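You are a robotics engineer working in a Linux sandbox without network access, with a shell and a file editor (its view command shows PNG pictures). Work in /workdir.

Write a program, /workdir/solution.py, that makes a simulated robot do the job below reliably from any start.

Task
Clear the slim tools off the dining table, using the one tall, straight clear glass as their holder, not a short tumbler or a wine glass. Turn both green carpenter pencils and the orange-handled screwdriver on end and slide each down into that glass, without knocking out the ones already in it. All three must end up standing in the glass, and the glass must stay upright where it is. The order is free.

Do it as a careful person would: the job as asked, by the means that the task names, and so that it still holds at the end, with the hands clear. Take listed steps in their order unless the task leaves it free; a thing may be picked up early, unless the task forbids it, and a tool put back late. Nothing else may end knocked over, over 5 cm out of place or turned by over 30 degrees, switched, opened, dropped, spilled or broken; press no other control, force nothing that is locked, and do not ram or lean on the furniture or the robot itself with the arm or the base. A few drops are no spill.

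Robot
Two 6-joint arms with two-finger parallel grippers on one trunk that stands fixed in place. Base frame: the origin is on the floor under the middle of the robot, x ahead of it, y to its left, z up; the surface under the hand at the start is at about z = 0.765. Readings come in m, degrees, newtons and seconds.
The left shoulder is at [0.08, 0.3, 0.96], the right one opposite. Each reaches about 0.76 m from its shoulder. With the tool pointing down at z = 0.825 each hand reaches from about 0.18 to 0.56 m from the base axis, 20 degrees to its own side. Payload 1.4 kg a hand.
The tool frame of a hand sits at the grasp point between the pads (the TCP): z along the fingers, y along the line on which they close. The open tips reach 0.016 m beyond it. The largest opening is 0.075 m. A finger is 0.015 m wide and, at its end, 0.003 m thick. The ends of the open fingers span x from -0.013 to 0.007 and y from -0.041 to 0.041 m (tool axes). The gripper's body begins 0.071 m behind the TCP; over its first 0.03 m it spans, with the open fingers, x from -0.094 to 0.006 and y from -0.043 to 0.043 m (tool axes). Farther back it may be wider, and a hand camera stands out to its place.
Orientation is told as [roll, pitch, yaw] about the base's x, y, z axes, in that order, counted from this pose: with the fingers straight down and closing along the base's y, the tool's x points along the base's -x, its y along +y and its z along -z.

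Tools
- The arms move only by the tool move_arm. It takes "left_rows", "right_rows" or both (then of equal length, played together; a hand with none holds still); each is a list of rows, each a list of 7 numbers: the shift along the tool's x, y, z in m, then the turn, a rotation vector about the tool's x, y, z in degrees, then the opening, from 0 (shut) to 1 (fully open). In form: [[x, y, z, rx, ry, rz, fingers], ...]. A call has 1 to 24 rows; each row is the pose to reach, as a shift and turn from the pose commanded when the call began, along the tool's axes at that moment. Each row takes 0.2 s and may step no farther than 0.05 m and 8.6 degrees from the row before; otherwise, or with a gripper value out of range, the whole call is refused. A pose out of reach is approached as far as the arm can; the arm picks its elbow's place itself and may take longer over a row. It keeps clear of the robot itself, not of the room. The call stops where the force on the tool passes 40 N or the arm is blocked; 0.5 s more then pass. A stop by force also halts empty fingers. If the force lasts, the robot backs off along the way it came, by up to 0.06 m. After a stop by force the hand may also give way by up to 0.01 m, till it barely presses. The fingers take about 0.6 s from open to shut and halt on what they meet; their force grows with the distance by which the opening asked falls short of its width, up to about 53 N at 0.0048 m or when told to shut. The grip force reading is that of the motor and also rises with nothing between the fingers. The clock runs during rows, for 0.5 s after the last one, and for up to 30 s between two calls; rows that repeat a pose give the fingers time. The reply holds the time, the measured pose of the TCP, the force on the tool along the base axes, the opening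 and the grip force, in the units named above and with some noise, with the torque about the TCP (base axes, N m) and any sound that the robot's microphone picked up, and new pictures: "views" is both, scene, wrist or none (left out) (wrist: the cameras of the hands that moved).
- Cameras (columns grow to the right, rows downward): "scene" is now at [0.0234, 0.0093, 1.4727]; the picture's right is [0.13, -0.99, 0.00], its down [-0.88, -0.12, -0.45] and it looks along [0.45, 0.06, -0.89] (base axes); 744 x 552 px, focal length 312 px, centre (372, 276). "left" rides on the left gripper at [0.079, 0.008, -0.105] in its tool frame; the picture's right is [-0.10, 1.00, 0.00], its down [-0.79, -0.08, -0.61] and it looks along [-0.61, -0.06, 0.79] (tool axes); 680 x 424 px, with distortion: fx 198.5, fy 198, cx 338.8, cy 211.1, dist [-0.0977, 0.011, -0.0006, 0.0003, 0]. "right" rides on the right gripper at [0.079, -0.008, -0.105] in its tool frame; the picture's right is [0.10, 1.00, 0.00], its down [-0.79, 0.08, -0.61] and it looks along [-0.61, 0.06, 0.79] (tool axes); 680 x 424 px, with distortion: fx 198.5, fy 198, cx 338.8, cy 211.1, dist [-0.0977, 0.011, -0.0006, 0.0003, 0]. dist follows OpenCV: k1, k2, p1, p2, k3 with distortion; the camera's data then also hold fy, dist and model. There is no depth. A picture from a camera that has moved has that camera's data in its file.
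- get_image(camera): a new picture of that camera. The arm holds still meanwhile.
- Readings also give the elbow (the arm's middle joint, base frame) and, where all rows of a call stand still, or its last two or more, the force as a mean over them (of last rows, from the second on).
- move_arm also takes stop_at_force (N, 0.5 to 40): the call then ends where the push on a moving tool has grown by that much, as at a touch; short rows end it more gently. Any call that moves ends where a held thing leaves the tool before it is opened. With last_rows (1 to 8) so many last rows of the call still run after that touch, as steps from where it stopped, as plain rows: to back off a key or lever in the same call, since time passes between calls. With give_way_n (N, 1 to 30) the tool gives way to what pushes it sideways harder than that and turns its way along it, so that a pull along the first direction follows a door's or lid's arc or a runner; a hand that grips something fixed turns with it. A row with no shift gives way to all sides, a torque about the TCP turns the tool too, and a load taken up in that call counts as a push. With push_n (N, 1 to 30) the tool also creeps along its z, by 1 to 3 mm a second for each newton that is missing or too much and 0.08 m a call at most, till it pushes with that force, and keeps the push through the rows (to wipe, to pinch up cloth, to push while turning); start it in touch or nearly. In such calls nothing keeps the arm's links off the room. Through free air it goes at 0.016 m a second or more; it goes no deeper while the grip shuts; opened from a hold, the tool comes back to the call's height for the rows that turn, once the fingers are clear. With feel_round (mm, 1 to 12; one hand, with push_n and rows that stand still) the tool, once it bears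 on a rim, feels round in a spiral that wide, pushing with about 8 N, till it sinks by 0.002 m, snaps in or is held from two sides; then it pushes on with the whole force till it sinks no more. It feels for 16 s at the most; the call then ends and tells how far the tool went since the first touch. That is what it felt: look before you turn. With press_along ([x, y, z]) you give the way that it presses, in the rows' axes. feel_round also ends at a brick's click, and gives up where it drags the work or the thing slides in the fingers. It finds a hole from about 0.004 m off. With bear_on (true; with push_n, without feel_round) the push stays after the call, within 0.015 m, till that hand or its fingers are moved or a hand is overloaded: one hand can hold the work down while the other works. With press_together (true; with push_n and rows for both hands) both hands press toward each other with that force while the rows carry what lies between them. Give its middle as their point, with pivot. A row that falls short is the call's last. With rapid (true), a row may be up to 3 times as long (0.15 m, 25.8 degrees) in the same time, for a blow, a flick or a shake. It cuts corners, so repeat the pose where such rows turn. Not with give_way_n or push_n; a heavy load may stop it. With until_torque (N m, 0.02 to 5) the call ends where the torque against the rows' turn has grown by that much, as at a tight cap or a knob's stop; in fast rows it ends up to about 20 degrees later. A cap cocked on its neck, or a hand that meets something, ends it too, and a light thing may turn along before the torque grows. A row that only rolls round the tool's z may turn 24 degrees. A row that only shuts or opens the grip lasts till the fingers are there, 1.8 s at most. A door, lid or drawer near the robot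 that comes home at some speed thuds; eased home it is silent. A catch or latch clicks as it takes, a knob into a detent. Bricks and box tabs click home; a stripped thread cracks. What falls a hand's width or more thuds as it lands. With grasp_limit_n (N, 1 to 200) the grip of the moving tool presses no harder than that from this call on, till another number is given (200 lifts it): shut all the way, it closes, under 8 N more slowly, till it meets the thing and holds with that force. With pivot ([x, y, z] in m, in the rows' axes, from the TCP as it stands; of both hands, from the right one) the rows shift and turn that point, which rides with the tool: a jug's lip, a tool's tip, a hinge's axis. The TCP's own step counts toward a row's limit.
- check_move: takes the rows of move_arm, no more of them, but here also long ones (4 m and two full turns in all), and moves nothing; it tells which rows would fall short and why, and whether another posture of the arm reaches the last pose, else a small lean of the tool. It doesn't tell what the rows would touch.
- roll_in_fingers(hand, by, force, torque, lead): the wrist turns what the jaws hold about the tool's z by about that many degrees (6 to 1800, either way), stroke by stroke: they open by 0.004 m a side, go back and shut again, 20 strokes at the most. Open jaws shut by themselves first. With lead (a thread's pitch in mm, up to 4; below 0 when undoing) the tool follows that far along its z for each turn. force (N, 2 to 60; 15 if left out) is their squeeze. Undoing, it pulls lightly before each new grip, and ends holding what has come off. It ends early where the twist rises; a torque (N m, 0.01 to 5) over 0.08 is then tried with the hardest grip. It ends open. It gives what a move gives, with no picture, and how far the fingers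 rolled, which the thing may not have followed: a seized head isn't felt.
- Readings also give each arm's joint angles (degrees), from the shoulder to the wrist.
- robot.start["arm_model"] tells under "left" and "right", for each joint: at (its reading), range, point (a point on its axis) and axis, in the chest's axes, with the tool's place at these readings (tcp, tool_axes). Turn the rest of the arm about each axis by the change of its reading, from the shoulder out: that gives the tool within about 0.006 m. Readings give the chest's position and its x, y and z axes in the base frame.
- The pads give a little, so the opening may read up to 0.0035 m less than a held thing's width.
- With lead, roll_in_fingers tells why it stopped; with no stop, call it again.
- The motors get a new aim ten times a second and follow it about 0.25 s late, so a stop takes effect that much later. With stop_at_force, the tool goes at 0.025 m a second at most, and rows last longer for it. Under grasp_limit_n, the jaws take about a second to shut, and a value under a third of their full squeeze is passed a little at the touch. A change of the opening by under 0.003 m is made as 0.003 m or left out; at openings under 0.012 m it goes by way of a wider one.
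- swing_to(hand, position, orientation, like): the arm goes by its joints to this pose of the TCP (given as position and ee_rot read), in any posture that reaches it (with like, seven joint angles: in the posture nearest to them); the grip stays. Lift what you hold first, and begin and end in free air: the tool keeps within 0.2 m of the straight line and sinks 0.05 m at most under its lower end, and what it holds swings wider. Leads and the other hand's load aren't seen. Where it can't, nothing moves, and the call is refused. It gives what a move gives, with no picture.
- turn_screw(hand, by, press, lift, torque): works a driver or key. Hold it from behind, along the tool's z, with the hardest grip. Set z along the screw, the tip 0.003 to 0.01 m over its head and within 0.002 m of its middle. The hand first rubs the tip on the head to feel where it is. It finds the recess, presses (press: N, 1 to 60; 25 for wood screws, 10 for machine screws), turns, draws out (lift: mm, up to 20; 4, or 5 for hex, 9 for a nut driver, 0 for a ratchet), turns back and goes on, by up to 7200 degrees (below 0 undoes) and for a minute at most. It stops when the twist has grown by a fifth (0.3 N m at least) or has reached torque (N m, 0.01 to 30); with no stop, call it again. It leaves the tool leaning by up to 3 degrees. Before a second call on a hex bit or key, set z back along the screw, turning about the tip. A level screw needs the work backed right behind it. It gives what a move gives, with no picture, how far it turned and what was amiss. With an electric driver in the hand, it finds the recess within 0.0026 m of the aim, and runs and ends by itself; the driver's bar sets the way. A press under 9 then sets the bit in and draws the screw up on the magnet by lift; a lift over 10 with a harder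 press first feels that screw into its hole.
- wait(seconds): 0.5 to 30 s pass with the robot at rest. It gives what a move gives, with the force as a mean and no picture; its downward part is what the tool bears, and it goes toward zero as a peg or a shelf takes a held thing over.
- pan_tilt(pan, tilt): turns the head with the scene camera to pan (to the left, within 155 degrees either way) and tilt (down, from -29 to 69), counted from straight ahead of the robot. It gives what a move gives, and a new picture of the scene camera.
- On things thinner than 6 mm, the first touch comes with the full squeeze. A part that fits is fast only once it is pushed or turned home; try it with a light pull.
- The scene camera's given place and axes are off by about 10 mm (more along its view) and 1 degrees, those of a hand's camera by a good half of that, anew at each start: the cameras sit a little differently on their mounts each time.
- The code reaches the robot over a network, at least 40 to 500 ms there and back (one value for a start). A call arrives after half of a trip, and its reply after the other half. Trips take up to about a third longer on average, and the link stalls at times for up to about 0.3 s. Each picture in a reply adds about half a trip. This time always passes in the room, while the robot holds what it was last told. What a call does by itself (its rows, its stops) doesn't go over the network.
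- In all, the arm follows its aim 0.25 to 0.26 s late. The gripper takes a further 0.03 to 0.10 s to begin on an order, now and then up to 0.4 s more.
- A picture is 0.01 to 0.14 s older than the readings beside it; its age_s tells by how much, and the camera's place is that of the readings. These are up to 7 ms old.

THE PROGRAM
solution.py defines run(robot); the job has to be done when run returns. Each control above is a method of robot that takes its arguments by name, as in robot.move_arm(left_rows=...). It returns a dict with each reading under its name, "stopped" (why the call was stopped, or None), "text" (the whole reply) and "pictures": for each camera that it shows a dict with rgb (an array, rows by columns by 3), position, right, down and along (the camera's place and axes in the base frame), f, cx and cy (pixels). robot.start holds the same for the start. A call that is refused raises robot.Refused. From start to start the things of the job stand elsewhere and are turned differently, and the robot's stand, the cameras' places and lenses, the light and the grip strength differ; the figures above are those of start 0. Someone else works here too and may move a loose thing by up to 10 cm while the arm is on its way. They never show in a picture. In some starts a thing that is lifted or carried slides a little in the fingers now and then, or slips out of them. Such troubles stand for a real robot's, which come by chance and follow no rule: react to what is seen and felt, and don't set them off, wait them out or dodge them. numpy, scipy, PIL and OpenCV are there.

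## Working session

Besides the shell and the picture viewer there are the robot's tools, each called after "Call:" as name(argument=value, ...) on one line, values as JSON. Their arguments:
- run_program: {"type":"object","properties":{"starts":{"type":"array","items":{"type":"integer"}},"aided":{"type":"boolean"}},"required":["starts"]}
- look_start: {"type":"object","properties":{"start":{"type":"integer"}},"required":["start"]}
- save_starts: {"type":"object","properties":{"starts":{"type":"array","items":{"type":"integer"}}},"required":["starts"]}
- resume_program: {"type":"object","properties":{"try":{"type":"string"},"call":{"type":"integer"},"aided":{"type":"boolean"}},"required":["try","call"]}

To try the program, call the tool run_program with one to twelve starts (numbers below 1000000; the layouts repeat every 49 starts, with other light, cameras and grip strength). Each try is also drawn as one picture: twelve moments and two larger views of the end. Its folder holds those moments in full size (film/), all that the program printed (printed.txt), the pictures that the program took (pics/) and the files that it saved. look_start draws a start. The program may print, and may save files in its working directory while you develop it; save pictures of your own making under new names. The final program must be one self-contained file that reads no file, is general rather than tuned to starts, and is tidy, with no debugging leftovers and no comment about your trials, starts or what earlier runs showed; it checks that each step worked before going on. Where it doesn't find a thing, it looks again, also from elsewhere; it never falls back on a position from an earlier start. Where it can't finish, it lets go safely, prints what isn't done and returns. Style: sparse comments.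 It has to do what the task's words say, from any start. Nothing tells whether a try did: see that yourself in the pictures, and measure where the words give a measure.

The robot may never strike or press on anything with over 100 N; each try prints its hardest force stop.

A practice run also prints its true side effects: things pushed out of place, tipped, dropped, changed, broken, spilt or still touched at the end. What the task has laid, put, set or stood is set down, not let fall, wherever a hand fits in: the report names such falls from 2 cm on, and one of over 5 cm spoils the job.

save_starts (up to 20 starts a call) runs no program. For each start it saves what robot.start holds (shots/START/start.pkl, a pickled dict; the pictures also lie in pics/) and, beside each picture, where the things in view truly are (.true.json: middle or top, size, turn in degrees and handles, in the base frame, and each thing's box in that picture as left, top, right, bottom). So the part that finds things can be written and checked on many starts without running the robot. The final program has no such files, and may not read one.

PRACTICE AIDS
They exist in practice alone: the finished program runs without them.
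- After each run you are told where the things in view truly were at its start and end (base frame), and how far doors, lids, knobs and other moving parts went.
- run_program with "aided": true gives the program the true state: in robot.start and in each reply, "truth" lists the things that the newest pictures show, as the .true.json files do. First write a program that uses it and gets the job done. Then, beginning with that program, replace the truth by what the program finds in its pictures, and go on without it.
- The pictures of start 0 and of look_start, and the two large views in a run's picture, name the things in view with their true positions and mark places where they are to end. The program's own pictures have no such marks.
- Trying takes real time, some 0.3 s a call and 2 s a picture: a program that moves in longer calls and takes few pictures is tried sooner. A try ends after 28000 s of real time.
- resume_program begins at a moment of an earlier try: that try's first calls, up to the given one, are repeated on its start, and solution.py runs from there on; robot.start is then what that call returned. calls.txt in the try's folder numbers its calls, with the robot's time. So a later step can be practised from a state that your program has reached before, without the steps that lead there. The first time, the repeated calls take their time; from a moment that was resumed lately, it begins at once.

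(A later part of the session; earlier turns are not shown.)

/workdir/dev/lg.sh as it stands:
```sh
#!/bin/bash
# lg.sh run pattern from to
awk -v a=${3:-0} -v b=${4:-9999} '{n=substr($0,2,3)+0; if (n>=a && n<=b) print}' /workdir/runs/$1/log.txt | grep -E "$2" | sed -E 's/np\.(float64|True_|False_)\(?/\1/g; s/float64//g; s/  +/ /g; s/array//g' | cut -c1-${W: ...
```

```bash
cd /workdir; W=200 dev/lg.sh 032_start42 "PLACED|PLAN|SETBACK|route|hold|RELEASE|touch" 0 135 | sed 's/Plan(cost=//; s/grip=Grip//' | cut -c1-170 | head -70; cd runs/032_start42; python3 - <<'E'
import cv2,numpy as np,glob
sc=sorted(glob.glob('pics/*_scene.png')); print(sc[:8])
a=cv2.imread(sc[4]); b=cv2.imread('../032_start91/'+sorted(glob.glob('../032_start91/pics/*_scene.png'))[-3].split('91/')[1])
rs=sorted(glob.glob('room_*.png')); r=[cv2.resize(cv2.imread(x),(744,552),interpolation=cv2.INTER_NEAREST) for x in (rs[0],rs[-1])]
cv2.imwrite('/workdir/dev/a.png',np.vstack([np.hstack([a,b]),np.hstack(r)]))
E
```

```text
[ 9 26.1] PLACED pencil 1 [ 0.2356 -0.3489 0.7685]
[ 9 26.1] PLACED pencil 2 [ 0.1226 -0.5036 0.7685]
[ 9 26.1] PLACED screwdriver 3 [ 0.4717 -0.1063 0.7805]
[ 9 26.1] route right gap 0.0216 ends 0.0216 0.0492
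[ 13 42.2] PLAN pencil 1 4.616849271430161), hand='right', (at=0.113, side=-1, tilt=28, lean=0, skew=0, cost=2), target=None)
[ 13 42.2] route right gap 0.0491 ends 0.0492 0.0491
[ 16 52.0] PLAN pencil 1 4.626281322031473), hand='right', (at=0.113, side=-1, tilt=28, lean=0, skew=0, cost=2), target=None)
[ 16 52.0] route right gap 0.0418 ends 0.049 0.0418
[ 16 52.0] route right gap 0.049 ends 0.049 0.0497
[ 20 60.9] PLAN pencil 1 4.6698616341137384), hand='right', (at=0.113, side=-1, tilt=28, lean=0, skew=0, cost=2), target=None)
[ 20 60.9] route right gap 0.0417 ends 0.0498 0.0417
[ 27 77.5] PLACED pencil 1 [ 0.1801 -0.419 0.7685]
[ 27 77.5] SETBACK the pencil is no longer where it was
[ 28 79.1] route right gap 0.0211 ends 0.0415 0.0211
[ 36 103.4] PLAN pencil 2 3.222510362803012), hand='right', (at=0.018, side=1, tilt=28, lean=0, skew=0, cost=0), target=None)
[ 36 103.4] route right gap 0.0204 ends 0.0208 0.0204
[ 36 103.4] route right gap 0.0208 ends 0.0208 0.0472
[ 40 115.6] PLAN pencil 2 3.2156935018561588), hand='right', (at=0.018, side=1, tilt=28, lean=0, skew=0, cost=0), target=None)
[ 40 115.6] route right gap 0.0204 ends 0.0475 0.0204
[ 48 132.8] touch 0.0 5.3349
[ 49 134.0] touch 0.003 7.9192
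[ 50 135.4] hold [15.4 11.4 0. 28.8 0. ] mid err [-13. 0. -0.] true tilt 1 yaw -4.0 mine tilt 0 yaw -6 [0.301, -0.188, 0.84] 0
[ 51 137.3] route right gap 0.0262 ends 0.0454 0.0262
[ 57 154.9] hold [14.7 11.1 0.1 27.4 -0.1] mid err [-7. -4. -4.] true tilt 91 yaw 33.0 mine tilt 88 yaw -94 [0.301, -0.188, 0.84] 0
[ 61 162.7] hold [14.9 7.7 0.1 28.9 0.1] mid err [-8. -9. -3.] true tilt 86 yaw -91.0 mine tilt 84 yaw -100 [0.301, -0.188, 0.84] 0
[ 63 166.2] hold [14.9 7.7 0.1 28.9 0.1] mid err [ -7. -10. -3.] true tilt 85 yaw -85.0 mine tilt 83 yaw -92 [0.301, -0.188, 0.84] 0
[ 64 167.4] hold [14.9 7.7 0.1 28.9 0.1] mid err [ -8. -10. -3.] true tilt 85 yaw -86.0 mine tilt 83 yaw -94 [0.301, -0.188, 0.84] 0
[ 65 168.5] hold [14.9 7.7 0.1 28.9 0.1] mid err [-8. -9. -3.] true tilt 85 yaw -92.0 mine tilt 83 yaw -99 [0.301, -0.188, 0.84] 0
[ 66 169.7] hold [14.9 7.7 0.1 28.9 0.1] mid err [ -9. -10. -3.] true tilt 85 yaw -90.0 mine tilt 83 yaw -98 [0.301, -0.188, 0.84] 0
[ 67 170.8] hold [14.9 7.7 0.1 28.9 0.1] mid err [-9. -9. -3.] true tilt 85 yaw -90.0 mine tilt 83 yaw -97 [0.301, -0.188, 0.84] 0
[ 70 173.4] hold [13.6 7.4 0. 29.9 0.1] mid err [-8. -9. -4.] true tilt 85 yaw -90.0 mine tilt 84 yaw -93 [0.301, -0.188, 0.84] 0
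[ 71 175.7] hold [13.6 7.4 0. 29.9 0.1] mid err [-7. -8. -4.] true tilt 84 yaw -96.0 mine tilt 83 yaw -99 [0.301, -0.188, 0.84] 0
[ 72 176.7] hold [13.6 7.4 0. 29.9 0.1] mid err [-7. -9. -5.] true tilt 84 yaw -95.0 mine tilt 83 yaw -98 [0.301, -0.188, 0.84] 0
[ 73 178.0] hold [13.6 7.4 0. 29.9 0.1] mid err [-8. -9. -5.] true tilt 84 yaw -100.0 mine tilt 83 yaw -102 [0.301, -0.188, 0.84] 0
[ 74 179.2] hold [13.6 7.4 0. 29.9 0.1] mid err [ -9. -10. -4.] true tilt 84 yaw -89.0 mine tilt 83 yaw -92 [0.301, -0.188, 0.84] 0
[ 75 180.5] hold [13.6 7.4 0. 29.9 0.1] mid err [-9. -9. -4.] true tilt 84 yaw -99.0 mine tilt 83 yaw -101 [0.301, -0.188, 0.84] 0
[ 76 181.7] hold [13.6 7.4 0. 29.9 0.1] mid err [ -9. -10. -5.] true tilt 84 yaw -93.0 mine tilt 83 yaw -96 [0.301, -0.188, 0.84] 0
[ 77 183.0] hold [13.6 7.4 0. 29.9 0.1] mid err [ -9. -10. -4.] true tilt 84 yaw -99.0 mine tilt 83 yaw -102 [0.301, -0.188, 0.84] 0
[ 77 183.0] RELEASE at 6.0921
[ 80 188.6] route right gap 0.0192 ends 0.0192 0.0484
[ 84 199.2] route right gap 0.0211 ends 0.0485 0.0211
[ 92 225.1] PLAN pencil 1 5.783069597288592), hand='right', (at=0.113, side=-1, tilt=28, lean=0, skew=0, cost=2), target=None)
[ 92 225.1] route right gap 0.0198 ends 0.0198 0.0427
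[ 92 225.1] route right gap 0.0198 ends 0.0198 0.0499
[ 96 239.6] PLAN pencil 1 5.815049203476404), hand='right', (at=0.113, side=-1, tilt=28, lean=0, skew=0, cost=2), target=None)
[ 96 239.6] route right gap 0.0427 ends 0.0498 0.0427
[103 255.9] touch 0.0 3.0319
[104 257.0] touch 0.003 5.6408
[105 258.4] hold [ 114.5 -9.1 0. -151.1 0. ] mid err [-13. -6. -1.] true tilt 1 yaw -38.0 mine tilt 0 yaw -41 [0.301, -0.188, 0.84] 0
[108 262.8] route right gap 0.0143 ends 0.0143 0.0252
[113 275.2] hold [ 114.5 -6.9 0.1 -135.5 0.1] mid err [-9. -8. 4.] true tilt 105 yaw -121.0 mine tilt 75 yaw -123 [0.301, -0.188, 0.84] 0
[117 283.1] hold [ 114.5 -7.3 0.3 -135.4 0.3] mid err [-7. -9. 6.] true tilt 81 yaw 59.0 mine tilt 81 yaw 55 [0.301, -0.188, 0.84] 0
[119 286.6] hold [ 114.5 -7.3 0.3 -135.4 0.3] mid err [ -7. -10. 6.] true tilt 81 yaw 63.0 mine tilt 81 yaw 59 [0.301, -0.188, 0.84] 0
[120 287.9] hold [ 114.5 -7.3 0.3 -135.4 0.3] mid err [ -8. -10. 5.] true tilt 81 yaw 65.0 mine tilt 81 yaw 62 [0.301, -0.188, 0.84] 0
[121 289.1] hold [ 114.5 -7.3 0.3 -135.4 0.3] mid err [-8. -9. 5.] true tilt 80 yaw 64.0 mine tilt 81 yaw 61 [0.301, -0.188, 0.84] 0
[122 290.4] hold [ 114.5 -7.3 0.3 -135.4 0.3] mid err [ -8. -10. 5.] true tilt 80 yaw 63.0 mine tilt 81 yaw 59 [0.301, -0.188, 0.84] 0
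[123 291.4] hold [ 114.5 -7.3 0.3 -135.4 0.3] mid err [-8. -9. 5.] true tilt 80 yaw 63.0 mine tilt 81 yaw 60 [0.301, -0.188, 0.84] 0
[126 294.1] hold [ 114.5 -7.3 0.3 -135.4 0.2] mid err [-8. -9. 5.] true tilt 80 yaw 63.0 mine tilt 81 yaw 60 [0.301, -0.188, 0.84] 0
[127 296.2] hold [ 114.5 -7.3 0.3 -135.4 0.2] mid err [-8. -9. 5.] true tilt 80 yaw 62.0 mine tilt 81 yaw 59 [0.301, -0.188, 0.84] 0
[128 297.3] hold [ 114.5 -7.3 0.3 -135.4 0.2] mid err [ -7. -10. 5.] true tilt 80 yaw 62.0 mine tilt 81 yaw 58 [0.301, -0.188, 0.84] 0
[129 298.3] hold [ 114.5 -7.3 0.3 -135.4 0.2] mid err [-8. -9. 5.] true tilt 80 yaw 64.0 mine tilt 81 yaw 61 [0.301, -0.188, 0.84] 0
[130 299.4] hold [ 114.5 -7.3 0.3 -135.4 0.2] mid err [-8. -9. 5.] true tilt 80 yaw 62.0 mine tilt 81 yaw 59 [0.301, -0.188, 0.84] 0
[131 300.6] hold [ 114.5 -7.3 0.3 -135.4 0.2] mid err [ -8. -10. 5.] true tilt 80 yaw 64.0 mine tilt 81 yaw 61 [0.301, -0.188, 0.84] 0
[132 301.7] hold [ 114.5 -7.3 0.3 -135.4 0.2] mid err [ -9. -10. 6.] true tilt 80 yaw 62.0 mine tilt 81 yaw 59 [0.301, -0.188, 0.84] 0
[133 302.8] hold [ 114.5 -7.3 0.3 -135.4 0.2] mid err [-10. -8. 5.] true tilt 81 yaw 66.0 mine tilt 81 yaw 63 [0.301, -0.188, 0.84] 0
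[133 302.8] RELEASE at 19.7671
['pics/000_scene.png', 'pics/005_scene.png', 'pics/006_scene.png', 'pics/007_scene.png', 'pics/009_scene.png', 'pics/023_scene.png', 'pics/040_scene.png', 'pics/041_scene.png']
```

View /workdir/dev/a.png

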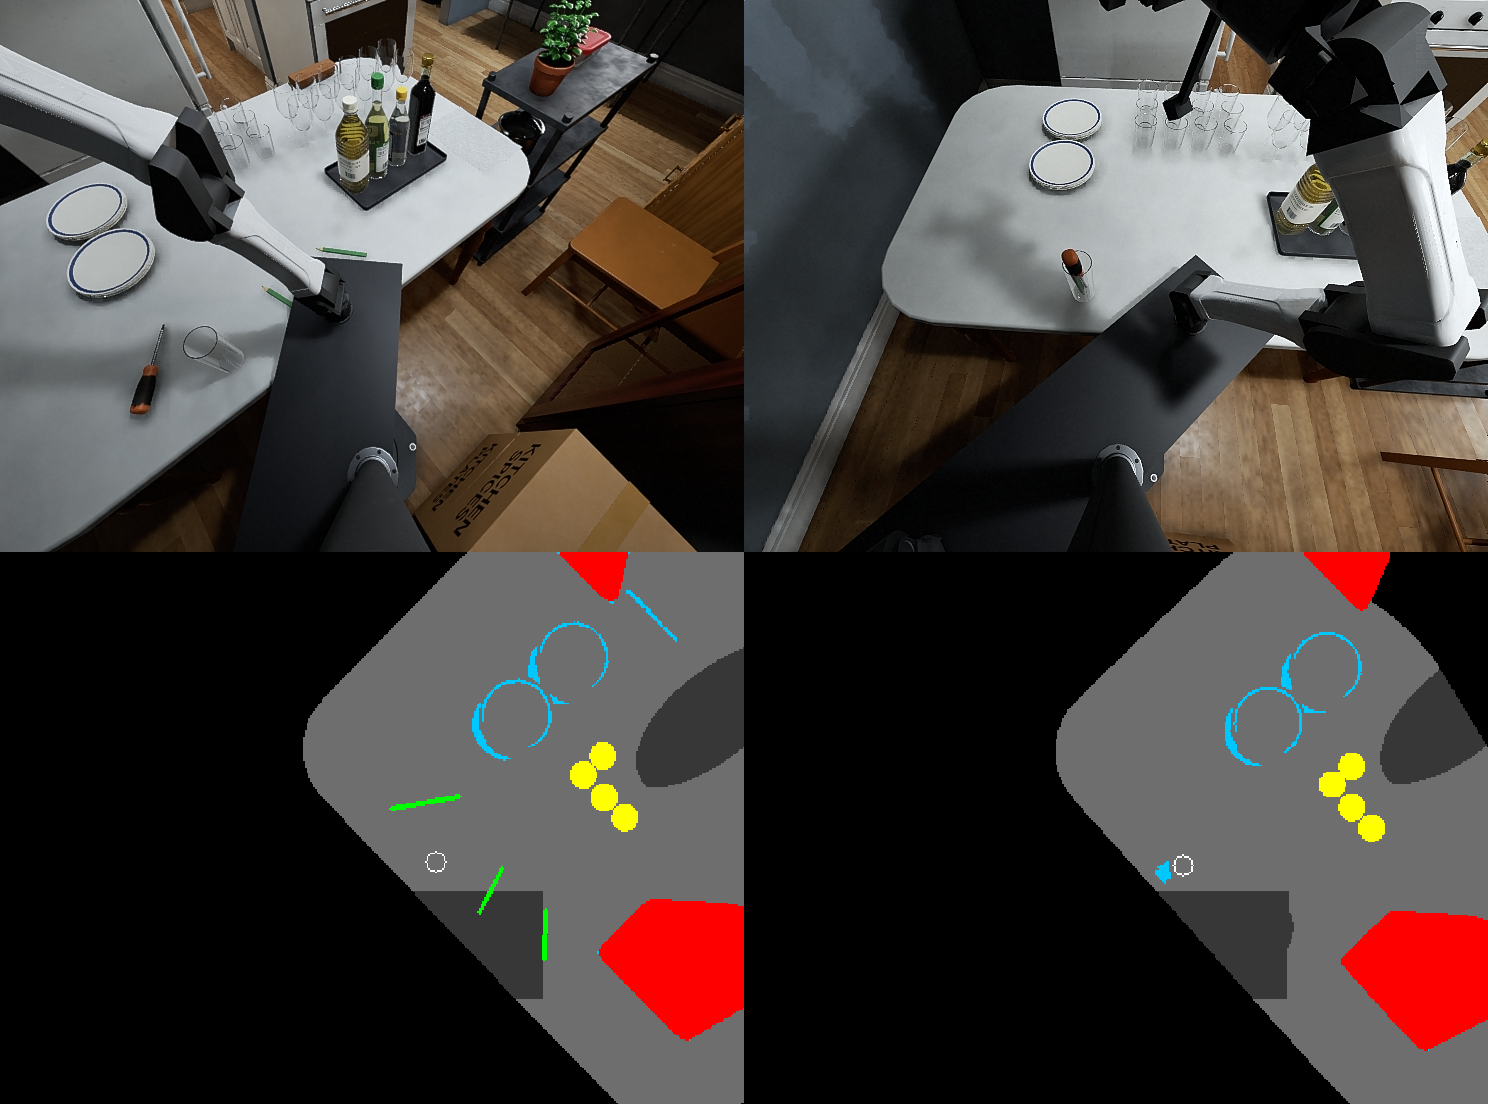

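```bash
cd /workdir; ls; cat dev/build.py; wc -l src/*.py; ls runs 2>/dev/null | tail
```

```text
__pycache__
dev
log.txt
pics
runs
shots
solution.py
src
src_v1
src_v2
src_v3
src_v4
src_v5
start0
import glob,re,sys
final='final' in sys.argv
parts=sorted(glob.glob('/workdir/src/p*.py'))
extra=[a for a in sys.argv[1:] if a.endswith('.py')]
src=''
for i,p in enumerate(parts):
    src+=open(p).read()
    if i==0 and not final: src+=open('/workdir/dev/trace.py').read()+'\n\n'
for p in extra: src+='\n\n'+open(p).read()
if final: src=''.join(l for l in src.splitlines(True) if not re.match(r'\s*trace\w*\(',l))
src=src.rstrip('\n')+'\n'
open('/workdir/solution.py','w').write(src)
print(len(src.splitlines()),'lines')
   61 src/p0_head.py
  100 src/p1_kin.py
  302 src/p2_vis.py
  111 src/p3_est.py
  161 src/p4_room.py
   71 src/p5_arm.py
  251 src/p6_plan.py
  710 src/p7_job.py
 1767 total
031_start126
031_start127
031_start140
031_start189
031_start42
031_start91
031_start93
031_start95
032_start42
032_start91
```

```bash
cd /workdir; python3 dev/build.py final; awk 'length>120' solution.py; grep -n "trace\|truth\|open(" solution.py; python3 -m py_compile solution.py && echo ok; cat src/p0_head.py src/p7_job.py
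```

```text
1736 lines
ok
"""Stands both carpenter pencils and the screwdriver in the tall glass."""
from collections import Counter, namedtuple
from itertools import combinations, product

import cv2
import numpy as np
from scipy import ndimage
from scipy.spatial.transform import Rotation

UP = np.array([0.0, 0.0, 1.0])
TABLE = 0.765
RIM, GLASS_FLOOR = TABLE + 0.15, TABLE + 0.012
BORE_RADIUS, RIM_RADIUS, GLASS_RADIUS = 0.029, 0.031, 0.032

# Lengths run from the butt. The marks are the ends of the green paint, or the orange caps.
Shape = namedtuple("Shape", "count length marks height width")
SHAPES = {
    "pencil": Shape(2, 0.142, (0.0, 0.121), 0.0035, 0.013),
    "screwdriver": Shape(1, 0.204, (0.008, 0.092), 0.0155, 0.033),
}


class Trouble(Exception):
    """A step did not work out."""


def unit(v):
    v = np.asarray(v, float)
    return v / np.maximum(np.linalg.norm(v, axis=-1, keepdims=True), 1e-12)


def dot(a, b):
    return np.sum(a * b, -1)


def apply(matrix, v):
    return np.einsum("...ij,...j->...i", matrix, v)


def vector(*parts):
    return np.stack(np.broadcast_arrays(*parts), -1).astype(float)


def level(heading):
    return vector(np.cos(heading), np.sin(heading), 0.0)


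def turn(axis, angle):
    i, j = (axis + 1) % 3, (axis + 2) % 3
    matrix = np.zeros(np.shape(angle) + (3, 3))
    matrix[..., axis, axis] = 1
    matrix[..., i, i] = matrix[..., j, j] = np.cos(angle)
    matrix[..., j, i], matrix[..., i, j] = np.sin(angle), -np.sin(angle)
    return matrix


def to_segment(points, a, b):
    share = np.clip(dot(points - a, b - a) / dot(b - a, b - a), 0, 1)
    return np.linalg.norm(points - a - share[..., None] * (b - a), axis=-1)


# The job

class Tool:
    """A tool on the table. Its state in the belief is the middle of its marks and its heading."""

    def __init__(self, kind, name):
        self.kind, self.name, self.shape = kind, name, SHAPES[kind]
        self.sure, self.tries, self.missed = 0.0, 0, False

    def line(self, state):
        """Butt and way."""
        x, y, heading = np.moveaxis(state[self.name], -1, 0)
        return vector(x, y, TABLE + self.shape.height) - np.mean(self.shape.marks) * level(heading), level(heading)

    def marks(self, state):
        butt, way = self.line(state)
        return [butt + along * way for along in self.shape.marks]

    def ends(self, state):
        butt, way = self.line(state)
        return butt, butt + self.shape.length * way


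Carried = namedtuple("Carried", "arm kind plan tried")
NOISE = {"pencil": (0.0006, 0.0012), "screwdriver": (0.0012, 0.003)}
HELD_NOISE = {"pencil": (0.0006, 0.0015), "screwdriver": (0.0012, 0.004)}
PLAY = {"pencil": (0.007, 0.002, 0.0005, 0.2, 0.015), "screwdriver": (0.007, 0.003, 0.0015, 0.2, 0.06)}
EMPTY = 0.0015


class Job:
    def __init__(self, robot):
        self.robot = robot
        self.arms = {hand: Arm(robot, hand) for hand in SIDE}
        self.belief = Belief(robot.start)
        self.room = Room(self.belief)
        self.planner = Planner(self.belief, self.room)
        self.first_views = [View(robot.start, hand, self.arms) for hand in SIDE]
        self.tools, self.names = [], 0
        self.stowed = dict.fromkeys(SHAPES, 0)
        self.contents, self.recount = [], 0
        self.views, self.rims = [], []
        self.calibrated = set()
        self.pan = 0.0
        self.carried, self.setbacks = None, 0

    # Looking

    def picture(self, camera, pan=None):
        if camera in SIDE:
            self.arms[camera].settle()
        if pan is None:
            reply = self.robot.get_image(camera=camera)
        else:
            self.pan, reply = pan, self.robot.pan_tilt(pan=float(pan), tilt=62.0)
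        trace_note(reply)
        return self.belief.correct(View(reply, camera, self.arms))

    def head_picture(self, point):
        pan = np.clip(np.degrees(np.arctan2(point[1], point[0])), -80, 80)
        return self.picture("scene", pan if abs(pan - self.pan) > 25 else None)

    def notice(self, view):
        """Takes in a picture; returns the names of the things that it shows."""
        if view.camera in SIDE and view.width[view.camera] > 0.07:
            self.see_fingers(view)
        seen = {"glass"} if self.room.glass is not None and self.see_glass(view) else set()
        for kind in SHAPES:
            seen |= self.see_lying(self.belief.correct(view), kind)
        self.belief.correct(view)
        self.refresh()
        trace_belief(self, view.camera, seen)
        return seen

    def refresh(self):
        self.room.rods = {tool.name: (*tool.ends(self.belief), tool.shape.width / 2 - 0.007) for tool in self.tools}
        if self.room.glass is not None:
            self.room.glass = vector(*self.belief["glass"], 0)

    def see_fingers(self, view):
        hand = view.camera
        for side in (1, -1):
            def tip(state):
                place, axes = self.belief.tool_pose(hand, view.q[hand], state)
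                return place + axes @ (0.005, side * (view.width[hand] / 2 + 0.0015), 0.017)
            pixel = find_fingertip(view, self.belief.correct(view).project(tip(self.belief)))
            if pixel is not None:
                self.belief.update(self.belief.point_misfit(view, pixel, tip, 1.5), 12)

    def see_glass(self, view, least=0.35):
        rim = vector(*self.belief["glass"], RIM)
        if unit(self.belief.correct(view).eye - rim)[2] < 0.35:
            return False
        rims = [(score, at) for score, at in find_rims(view, rim - 0.125, rim + 0.125, least) if view.shows(at)]

        def misfit(at):
            noise = np.hypot(0.6, 0.001 * view.focal[0] / np.linalg.norm(at - view.eye))
            return self.belief.point_misfit(view, view.project(at), lambda s: vector(*s["glass"].T, RIM), noise)

        for score, at in rims:
            trace("   rim", view.camera, score, ((at - rim) * 1000).round(1), self.belief.update(misfit(at), 0))
            if score > 0.5 * rims[0][0] and self.belief.update(misfit(at), 20) < 20:
                return True
        # Only the head is far enough to tell a shifted glass from other rings by its size.
        if view.camera == "scene" and view.shows(rim) and not hidden(view, rim):
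            for score, at in rims:
                if score > 0.6 and self.room.lookup(self.room.prisms[1][0], at) > 0:
                    trace("   GLASS MOVED")
                    self.belief.reset("glass", at[:2], 0.1)
                    self.belief.update(misfit(at))
                    return True
        return False

    def see_lying(self, view, kind):
        sightings = [s for s in find_lying(view, kind) if self.may_lie(view, s)]
        tools = [tool for tool in self.tools if tool.kind == kind]

        def match(tool, sighting, gate):
            marks = tool.marks(self.belief)
            if to_segment(sighting.marks.mean(0), *marks) > 0.09:
                return np.inf
            agree = np.sign((sighting.marks[1] - sighting.marks[0]) @ (marks[1] - marks[0]) + 1e-12)
            order = slice(None, None, int(agree))
            surprise = self.belief.update(self.belief.rod_misfit(
                view, view.project(sighting.marks)[order], sighting.clear[order], tool.marks, NOISE[kind]), gate)
            if surprise < gate:
                tool.sure += agree * sighting.sure * 0.3 / np.linalg.norm(marks[0] - view.eye)
                if tool.sure < 0:
                    tool.sure *= -1
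                    self.belief[tool.name][2] += np.pi
            return surprise + 4 * np.sum(~sighting.clear)

        seen, used = set(), set()
        pairs = [(match(tool, s, 0), i, j) for i, tool in enumerate(tools) for j, s in enumerate(sightings)]
        for first, i, j in sorted(pairs):
            tool, sighting = tools[i], sightings[j]
            if tool.name in seen or j in used or first > 100:
                continue
            if is_whole(sighting) and match(tool, sighting, 0) > 25:
                # Either the tool was nudged, or the arm sags otherwise in this posture.
                self.belief.loosen(tool.name, [0.01, 0.01, 0.05])
                if view.camera in SIDE:
                    self.belief.loosen(view.camera + " offset", 0.015)
            if match(tool, sighting, 25) < 25:
                seen.add(tool.name)
                used.add(j)
        trace("   lying", kind, [(s.marks.mean(0)[:2].round(3), is_whole(s), round(float(s.sure), 1)) for s in sightings], [(round(float(p), 1), i, j) for p, i, j in pairs if p < np.inf])
        for j, sighting in enumerate(sightings):
            middle, way = sighting.marks.mean(0), sighting.marks[1] - sighting.marks[0]
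            if j in used or not (is_whole(sighting) or sighting.cut):
                continue
            unseen = sorted((t for t in tools if t.name not in seen),
                            key=lambda t: np.linalg.norm(self.belief[t.name][:2] - middle[:2]))
            moved = unseen and np.linalg.norm(self.belief[unseen[0].name][:2] - middle[:2]) < 0.14
            if moved and (len(tools) + self.stowed[kind] >= SHAPES[kind].count or self.in_view(view, unseen[0])):
                tool = unseen[0]
                tool.sure = min(tool.sure, 0.5)
                way = np.copysign(1, way @ tool.line(self.belief)[1]) * way
            elif len(tools) < SHAPES[kind].count:
                self.names += 1
                tool = Tool(kind, f"{kind} {self.names}")
                tools.append(tool)
                self.tools.append(tool)
            else:
                continue
            trace("   PLACED", tool.name, middle)
            self.belief.reset(tool.name, [*middle[:2], np.arctan2(way[1], way[0])], [0.1, 0.1, 0.5])
            match(tool, sighting, np.inf)
            seen.add(tool.name)
        if kind == "screwdriver" and view.camera in SIDE and not seen:
            seen = {tool.name for tool in tools if self.see_end_on(view, tool)}
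        return seen

    def see_end_on(self, view, tool):
        """Close by and end on, no more than the front cap and the dark handle may show."""
        first, last = tool.marks(self.belief)
        handle = view.sample(view.grey, np.linspace(first, (first + last) / 2, 8) + 0.006 * UP)
        return handle.min() < 0.42 and self.see_cap(view, lambda state: tool.marks(state)[1])

    def see_cap(self, view, model):
        """Takes in an orange cap that shows near the point model(state)."""
        at = model(self.belief)
        noise = 0.0035 * view.focal[0] / np.linalg.norm(at - view.eye)
        caps = find_caps(Plane(view, at, unit(at - view.eye)))
        misfits = [self.belief.point_misfit(view, view.project(cap.mean(0)), model, noise) for cap in caps]
        trace("   cap", view.camera, [round(self.belief.update(m, 0), 1) for m in misfits])
        return any(self.belief.update(misfit, 12) < 12 for misfit in misfits)

    def may_lie(self, view, sighting):
        room, marks = self.room, sighting.marks
        if room.lookup(room.inland, marks).min() < -0.06:
            return False
        in_glass = any(self.stowed.values()) and behind_glass(view, marks, room.glass, room.glass_top).all()
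        (bottles, top), sight = room.prisms[0], np.linspace(marks, view.eye, 40)
        on_bottle = np.any((room.lookup(bottles, sight) < 0.01) & (sight[..., 2] < top), 0).all()
        return not in_glass and not on_bottle

    def in_view(self, view, tool):
        marks = np.array(tool.marks(self.belief))
        return view.shows(marks).all() and not hidden(view, marks).any()

    def survey(self):
        """With the arms out of the way, maps the table and finds the tools that lie on it."""
        for arm in self.arms.values():
            self.park(arm)
        views = self.views = [self.picture("scene", pan) for pan in (40, -40, 0)]
        self.room.scan(views)
        if not self.room.prisms:
            self.room.furnish(views[-1], [], [])
        for arm in self.arms.values():
            self.look_aside(arm)
        if self.room.glass_top > RIM:
            self.stowed["screwdriver"] = int(any(shows_handle(view, self.room.glass) for view in views))
            self.room.glass_top = self.room.glass_top if self.stowed["screwdriver"] else RIM
        seen = set().union(*(self.notice(view) for view in views[::-1]))
        self.tools = [tool for tool in self.tools
                      if tool.name in seen or not (tool.missed or any(self.in_view(view, tool) for view in views))]
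        self.stowed["pencil"] = min(self.stowed["pencil"], SHAPES["pencil"].count - len(self.lying("pencil")))
        while self.first_views:
            self.notice(self.first_views.pop())
        self.map_room()
        if "glass" not in seen and not self.stowed["screwdriver"]:
            self.find_glass()

    def look_aside(self, arm):
        """Where the table goes on beside the robot, looks behind the parked arm."""
        beside = vector(0.1, 0.5 * SIDE[arm.hand], TABLE)
        if min(-self.room.lookup(self.room.inland, beside), self.room.lookup(self.room.prisms[0][0], beside)) < 0.07:
            arm.follow([BOWED])
            self.views.insert(0, self.picture("scene", 85 * SIDE[arm.hand]))
            arm.follow([PARKED])
            self.room.scan(self.views)
            self.room.furnish(self.views[-1], [], [])

    def map_room(self):
        views = [self.belief.correct(view) for view in self.views]
        self.room.scan(views)
        self.rims = []
        for score, at in find_rims(views[-1], (0.1, -0.8), (1.0, 0.8)):
            if self.room.lookup(self.room.inland, at) > -0.05 and not hidden(views[-1], at, 0):
                self.rims.append((score, at))
        others = [at for score, at in self.rims if score > 0.4]
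        if self.room.glass is not None:
            others = [at for at in others if np.linalg.norm((at - self.room.glass)[:2]) > 0.06]
        self.room.furnish(views[-1], [tool.ends(self.belief) for tool in self.tools], others)
        self.refresh()
        trace_room(self)

    def find_glass(self):
        """The glass is a lone rim near the robot that has the right size from above, too."""
        def rank(rim):
            neighbours = sum(np.linalg.norm(at - rim[1]) < 0.14 for _, at in self.rims) - 1
            return 0.2 * min(neighbours, 2) + np.linalg.norm(rim[1][:2]) - 0.6 * rim[0]

        pixels = [self.views[-1].project(at) for _, at in sorted(self.rims, key=rank)[:4]]
        for pixel in pixels:
            at = Plane(self.belief.correct(self.views[-1]), RIM * UP, UP).points(pixel)
            self.belief.reset("glass", at[:2], 0.1)
            self.room.glass = at * (1, 1, 0)
            self.see_glass(self.views[-1], 0.25)
            self.map_room()
            try:
                view = self.look_down(None, vector(*self.belief["glass"], RIM), 0.22)
            except Trouble:
                continue
            self.notice(view)
            rim = vector(*self.belief["glass"], RIM)
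            if find_rims(view, rim - 0.015, rim + 0.015, 0.45):
                self.map_room()
< truncated lines 333-461 >
...nd]
            if plan.hand not in self.calibrated:
                self.calibrate(plan.hand, tool.marks(self.belief)[0])
                continue
            goal = self.belief.solve(arm.hand, *grip_pose(tool.kind, plan.grip, *tool.line(self.belief), HOVER))[0]
            if self.pose(arm)[0][2] > RIM + 0.1:
                path = self.room.route(arm.hand, arm.q, goal, WIDEST)
                high = np.nonzero(forward(arm.hand, path)[0][:, 2] > RIM + 0.09)[0]
                self.travel(arm, path[min(high.max(initial=0) + 1, len(path) - 1)], WIDEST)
                self.notice(self.head_picture(tool.marks(self.belief)[0]))
                self.notice(self.picture(arm.hand))
                continue
            self.travel(arm, goal, jaw_gap(tool.kind, plan.grip))
            if not self.see_tool(tool, arm):
                self.planner.failed[plan.hand, plan.grip] += 0.7
                raise Trouble(f"the {tool.kind} is no longer where it was")
            place, axes = grip_pose(tool.kind, plan.grip, *tool.line(self.belief), HOVER)
            cost = self.planner.gripping(arm.hand, tool.kind, plan.grip,
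                                         *(v[None] for v in tool.line(self.belief)), [tool.name])[0][0]
            here, here_axes = self.pose(arm)
            if np.isfinite(cost) and np.linalg.norm(place - here) < 0.02 and axes[:, 0] @ here_axes[:, 0] > 0.97:
                return plan
        raise Trouble(f"the hand did not get over the {tool.kind}")

    def pick(self, tool, plan):
        arm, kind = self.arms[plan.hand], tool.kind
        self.planner.failed[plan.hand, plan.grip] += 0.7
        for _ in range(4):
            self.glide(arm, *grip_pose(kind, plan.grip, *tool.line(self.belief), 0.018))
            seen = self.see_tool(tool, arm)
            place, axes = grip_pose(kind, plan.grip, *tool.line(self.belief))
            off = np.linalg.norm((place - self.pose(arm)[0])[:2])
            if not seen or off > 0.02:
                raise Trouble(f"the {kind} is no longer where it was")
            if off < 0.004:
                break
        self.touch_table(arm, place, axes)
        self.belief.reset("hold", Hold.of(kind, *tool.line(self.belief), *self.pose(arm)).state,
                          [0.003, 0.002, 0.001, 0.04, 0.015])
        self.carried, self.setbacks = Carried(arm, kind, plan, []), 0
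        self.tools.remove(tool)
        self.refresh()
        arm.grip(0)
        trace_hold(self)
        self.check_grip()
        self.draw_out()
        self.withdraw(arm, HOVER * UP)
        self.check_grip()

    def draw_out(self):
        """Draws the held tool out from under the robot's plate, if it lies there."""
        arm = self.carried.arm
        place, axes = self.pose(arm)
        shift = self.planner.way_out(arm.hand, place, axes, self.hold())
        if shift.any():
            self.glide(arm, place + 0.015 * UP)
            self.glide(arm, place + 0.015 * UP + shift)

    def held_sightings(self, view):
        """A measurement for each thing in the picture that may be the held tool."""
        kind, shape = self.carried.kind, SHAPES[self.carried.kind]
        alongs = np.array(shape.marks if kind == "pencil" else (shape.marks[1], shape.length))

        def marks(state):
            return [self.held_point(along, state) for along in alongs]

        def mistakable(points):
                return on_rim(view, points, self.room.glass)
            return behind_glass(view, points, self.room.glass) & (self.stowed[kind] > 0)

        a, b = marks(self.belief)
        way, sight = unit(b - a), a - self.belief.correct(view).eye
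        plane = Plane(view, a, unit(sight - (sight @ way) * way), mistakable)
        for sighting in find_pencils(plane) if kind == "pencil" else find_blades(plane, way):
            if kind == "pencil":
                astray = to_segment(sighting.marks.mean(0), a, b)
            else:
                astray = np.linalg.norm(sighting.marks[0] - a)
            if astray < 0.05:
                order = slice(None, None, 1 if (sighting.marks[1] - sighting.marks[0]) @ way > 0 else -1)
                ends = sighting.marks[order]
                clear = sighting.clear[order] & ~hidden(view, ends, 0) & ~mistakable(ends)
                clear[0] |= kind == "screwdriver"
                clear &= np.abs(alongs - self.hold().state[0]) > 0.025
                trace("   held", view.camera, clear, ((ends - [a, b]) * 1000).round(0).tolist())
                yield self.belief.rod_misfit(view, view.project(ends), clear, marks, HELD_NOISE[kind])

    def see_held(self, views):
        """Measures how the tool lies in the hand, first by its line, then by its marks; returns if it was seen."""
        def take(misfit, part, gate=14):
            return self.belief.update(lambda state: misfit(state)[:, part], gate)

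        line, marks, taken = slice(0, 2), slice(2, None), []
        for options in [list(self.held_sightings(view)) for view in views]:
            best = min(options, key=lambda misfit: take(misfit, line, 0), default=None)
            trace("    fit line", [round(take(m, line, 0), 1) for m in options])
            if best and take(best, line) < 14:
                taken.append(best)
        for misfit in taken:
            trace("    fit marks", round(take(misfit, marks, 0), 1))
            take(misfit, marks)
        if self.carried.kind == "screwdriver" and not taken:
            # It may have swung in the fingers; the cap tells where to seek the shaft next time.
            cap = SHAPES["screwdriver"].marks[1]
            for view in views:
                self.see_cap(self.belief.correct(view), lambda state: self.held_point(cap, state))
        trace_hold(self)
        return bool(taken)

    def look_at_work(self, play):
        """Looks at the glass and at the held tool, which may have slid by play; returns if each was seen."""
        self.carried.arm.settle()
        self.check_grip()
        views = [self.head_picture(self.room.glass), self.picture(self.carried.arm.hand)]
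        glass = any([self.see_glass(view) for view in views])
        self.refresh()
        sigma = np.array(PLAY[self.carried.kind])
        self.belief.loosen("hold", play * sigma)
        # Shift and yaw stay small between the pads.
        self.belief.update(lambda state: (state["hold"] / sigma)[:, 2::2] / 2)
        held = self.see_held(views)
        trace_belief(self, "both", (glass, held))
        return glass, held

    def lay_down(self):
        """Sets the held tool down on bare table, where it can be taken well."""
        arm, kind, plan, _ = self.carried
        target, grip = plan.target, self.hold().grip(plan.grip)
        if target is None or self.setbacks:
            places = self.planner.better_places(kind, self.pose(arm)[0])
            cost, target = self.planner.laying(arm.hand, kind, grip, arm.q, places)
            if not np.isfinite(cost):
                raise Trouble(f"there is no place to lay the {kind} down")
        over_target = self.belief.solve(arm.hand, *grip_pose(kind, grip, *target, HOVER))[0]
        self.travel(arm, over_target, load=self.hold().load())
        self.look_at_work(1)
        grip = self.hold().grip(grip)
        self.glide(arm, *grip_pose(kind, grip, *target, 0.015))
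        self.check_grip()
        self.touch_table(arm, *grip_pose(kind, grip, *target))
        self.let_go(jaw_gap(kind, grip))
        self.withdraw(arm, HOVER * UP)

    def let_go(self, opening):
        arm, self.carried = self.carried.arm, None
        if not self.setbacks:
            self.planner.failed.clear()
        arm.grip(opening)

    def bring_to_glass(self):
        """Turns the held tool on end beside the glass's mouth; returns the hand's heading."""
        arm, kind = self.carried[:2]
        blind, seen = np.zeros(len(HEADINGS)), False
        for _ in range(6):
            cost, q = self.planner.standing(arm.hand, self.hold())
            cost += blind + 0.3 * np.abs(q - arm.q).max(-1)
            best = cost.argmin()
            trace("   heading", np.degrees(HEADINGS[best]), cost[best])
            if not np.isfinite(cost[best]):
                raise Trouble(f"the {kind} cannot be brought to the glass as it is held")
            shift = np.linalg.norm(forward(arm.hand, q[best])[0] - forward(arm.hand, arm.q)[0])
            if seen and shift < 0.03 and self.foot()[2] > RIM + 0.015:
                return HEADINGS[best]
            self.travel(arm, q[best], load=self.hold().load())
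            seen = all(self.look_at_work(1))
            blind += 2 * (not seen) * (np.cos(HEADINGS - HEADINGS[best]) > 0.85)
        raise Trouble(f"the {kind} or the glass is not in sight")

    def stand_in_glass(self):
        """Slides the held tool down into the glass along its own length and leaves it there."""
        arm, kind, _, tried = self.carried
        heading = self.bring_to_glass()
        foot, top = self.planner.entry(arm.hand, self.hold(), heading, self.contents, tried)
        down = unit(foot - top)

        def on_line(height):
            return self.room.glass + foot + down * (height - foot[2]) / down[2]

        def go(height):
            return self.glide(arm, *self.hold().upright(on_line(height), heading, down), 0.5)[2]

        def check():
            lost = not self.look_at_work(0.3)[1] and self.foot()[2] > RIM
            if lost or np.linalg.norm(self.foot() - on_line(self.foot()[2])) > 0.02:
                raise Trouble(f"the {kind} is not in line with the glass")

        go(RIM + OVER_RIM)
        check()
        height = RIM + 0.014
        go(height)
        tried.append(top)
        while height > (bottom := max(lowest_foot(self.hold(), foot, heading, down), GLASS_FLOOR - 0.008)) + 0.001:
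            before, height, droop = height, max(height - 0.012, bottom), arm.droop
            lag = go(height)
            trace("   down", height, lag * 1000)
            if lag > 0.0045 and height > GLASS_FLOOR + 0.004:
                lag = go(height)
                trace("   down again", height, lag * 1000)
            trace_hold(self)
            self.check_grip()
            if lag > 0.0045:
                arm.droop = droop
                self.glide(arm, *self.pose(arm), in_air=False)
                break
            if height < RIM - 0.045 <= before:
                check()
        trace("   RELEASE at", (self.foot()[2] - GLASS_FLOOR) * 1000)
        if self.foot()[2] > max(bottom, GLASS_FLOOR) + (0.012 if len(tried) < 3 else 0.03):
            if kind == "screwdriver" and self.contents and self.foot()[2] < RIM - 0.08:
                # The handle rests on a pencil: rocking it tips that pencil toward the wall.
                nearest = min((end for _, end in self.contents), key=lambda end: np.linalg.norm(end - top))
                rocked = unit(down - 0.13 * unit(nearest - top + 1e-6))
                self.glide(arm, *self.hold().upright(self.foot() - 0.003 * UP, heading, rocked), 0.4, in_air=False)
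                self.withdraw(arm, 0.015 * UP)
            go(RIM + OVER_RIM)
            raise Trouble(f"the {kind} did not slide down")
        self.left_at_glass()
        self.stowed[kind] += 1
        self.let_go(arm.width + 0.011)
        self.withdraw(arm, (0.03 if kind == "pencil" else 0.01) * UP)
            arm.grip(WIDEST)
        self.withdraw(arm, 0.04 * UP - 0.07 * level(heading))

    def left_at_glass(self):
        """Notes that the carried tool may now stand in the glass."""
        if self.carried.kind == "pencil":
            self.recount = self.stowed["pencil"] + 1
        else:
            self.room.glass_top = GLASS_FLOOR + SHAPES["screwdriver"].length

    def back_off(self):
        """After a setback, finds out if the tool is still held and lifts the hands clear."""
        self.setbacks += 1
        if self.carried:
            self.carried.arm.grip(0)
            if self.carried.arm.width < EMPTY:
                if np.linalg.norm((self.foot() - self.room.glass)[:2]) < 0.08:
                    self.left_at_glass()
                self.let_go(0.025)
        for arm in self.arms.values():
            lowest = self.foot() if self.carried and arm is self.carried.arm else self.pose(arm)[0]
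            on_end = self.pose(arm)[0][2] - lowest[2] > 0.08
            at_glass = self.room.glass is not None and np.linalg.norm((lowest - self.room.glass)[:2]) < 0.06
            rise = (self.room.glass_top + OVER_RIM if on_end or at_glass else TABLE + HOVER) - lowest[2]
            if rise > 0.01:
                self.withdraw(arm, rise * UP)

    # The whole

    def unfold(self):
        for arm in self.arms.values():
            raised = arm.q + np.radians([0, -15, 0, 5, 0, 0])
            arm.follow([raised, np.r_[raised[0], PARKED[1:]], PARKED])

    def next_tool(self):
        """Pencils go first, for the screwdriver's handle would be in the fingers' way."""
        for kind, shape in SHAPES.items():
            if not self.stowed["screwdriver"]:
                if self.stowed[kind] < shape.count and not self.lying(kind):
                    self.search(kind)
                tools = [tool for tool in self.lying(kind) if tool.tries < 5]
                if tools:
                    return min(tools, key=lambda tool: tool.tries + np.linalg.norm(self.belief[tool.name][:2]))
        return None

    def step(self):
        """Does what is due next; returns True when nothing is."""
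        if self.carried:
            if self.carried.plan.target or self.setbacks >= 3:
                self.lay_down()
            else:
                self.stand_in_glass()
            return False
        most, self.recount = self.recount, 0
        if most:
            self.look_into_glass(most)
        self.survey()
        tool = self.next_tool()
        if tool:
            tool.tries += 1
            self.pick(tool, self.approach(tool))
        return tool is None

    def attempt(self, action):
        try:
            return action()
        except (Trouble, self.robot.Refused) as trouble:
            print("Setback:", trouble)
            trace("SETBACK", trouble)
            if action != self.back_off:
                self.attempt(self.back_off)
            return False

    def work(self):
        self.attempt(self.unfold)
        for _ in range(45):
            if self.attempt(self.step) or self.setbacks > 12:
                break
        for _ in range(3):
            if self.carried:
                self.attempt(self.lay_down)
        for arm in self.arms.values():
            self.attempt(lambda: self.park(arm))
        undone = [f"{shape.count - self.stowed[kind]} {kind}" for kind, shape in SHAPES.items()
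                  if self.stowed[kind] < shape.count]
        print("Not done: " + " and ".join(undone) + " not in the glass" if undone else "All three stand in the glass.")


def run(robot):
    trace_note(robot.start)
    Job(robot).work()
```

```bash
cd /workdir; cp solution.py dev/final_033.py; rm -rf src_v6; cp -r src src_v6
```

```text
(no output)
```

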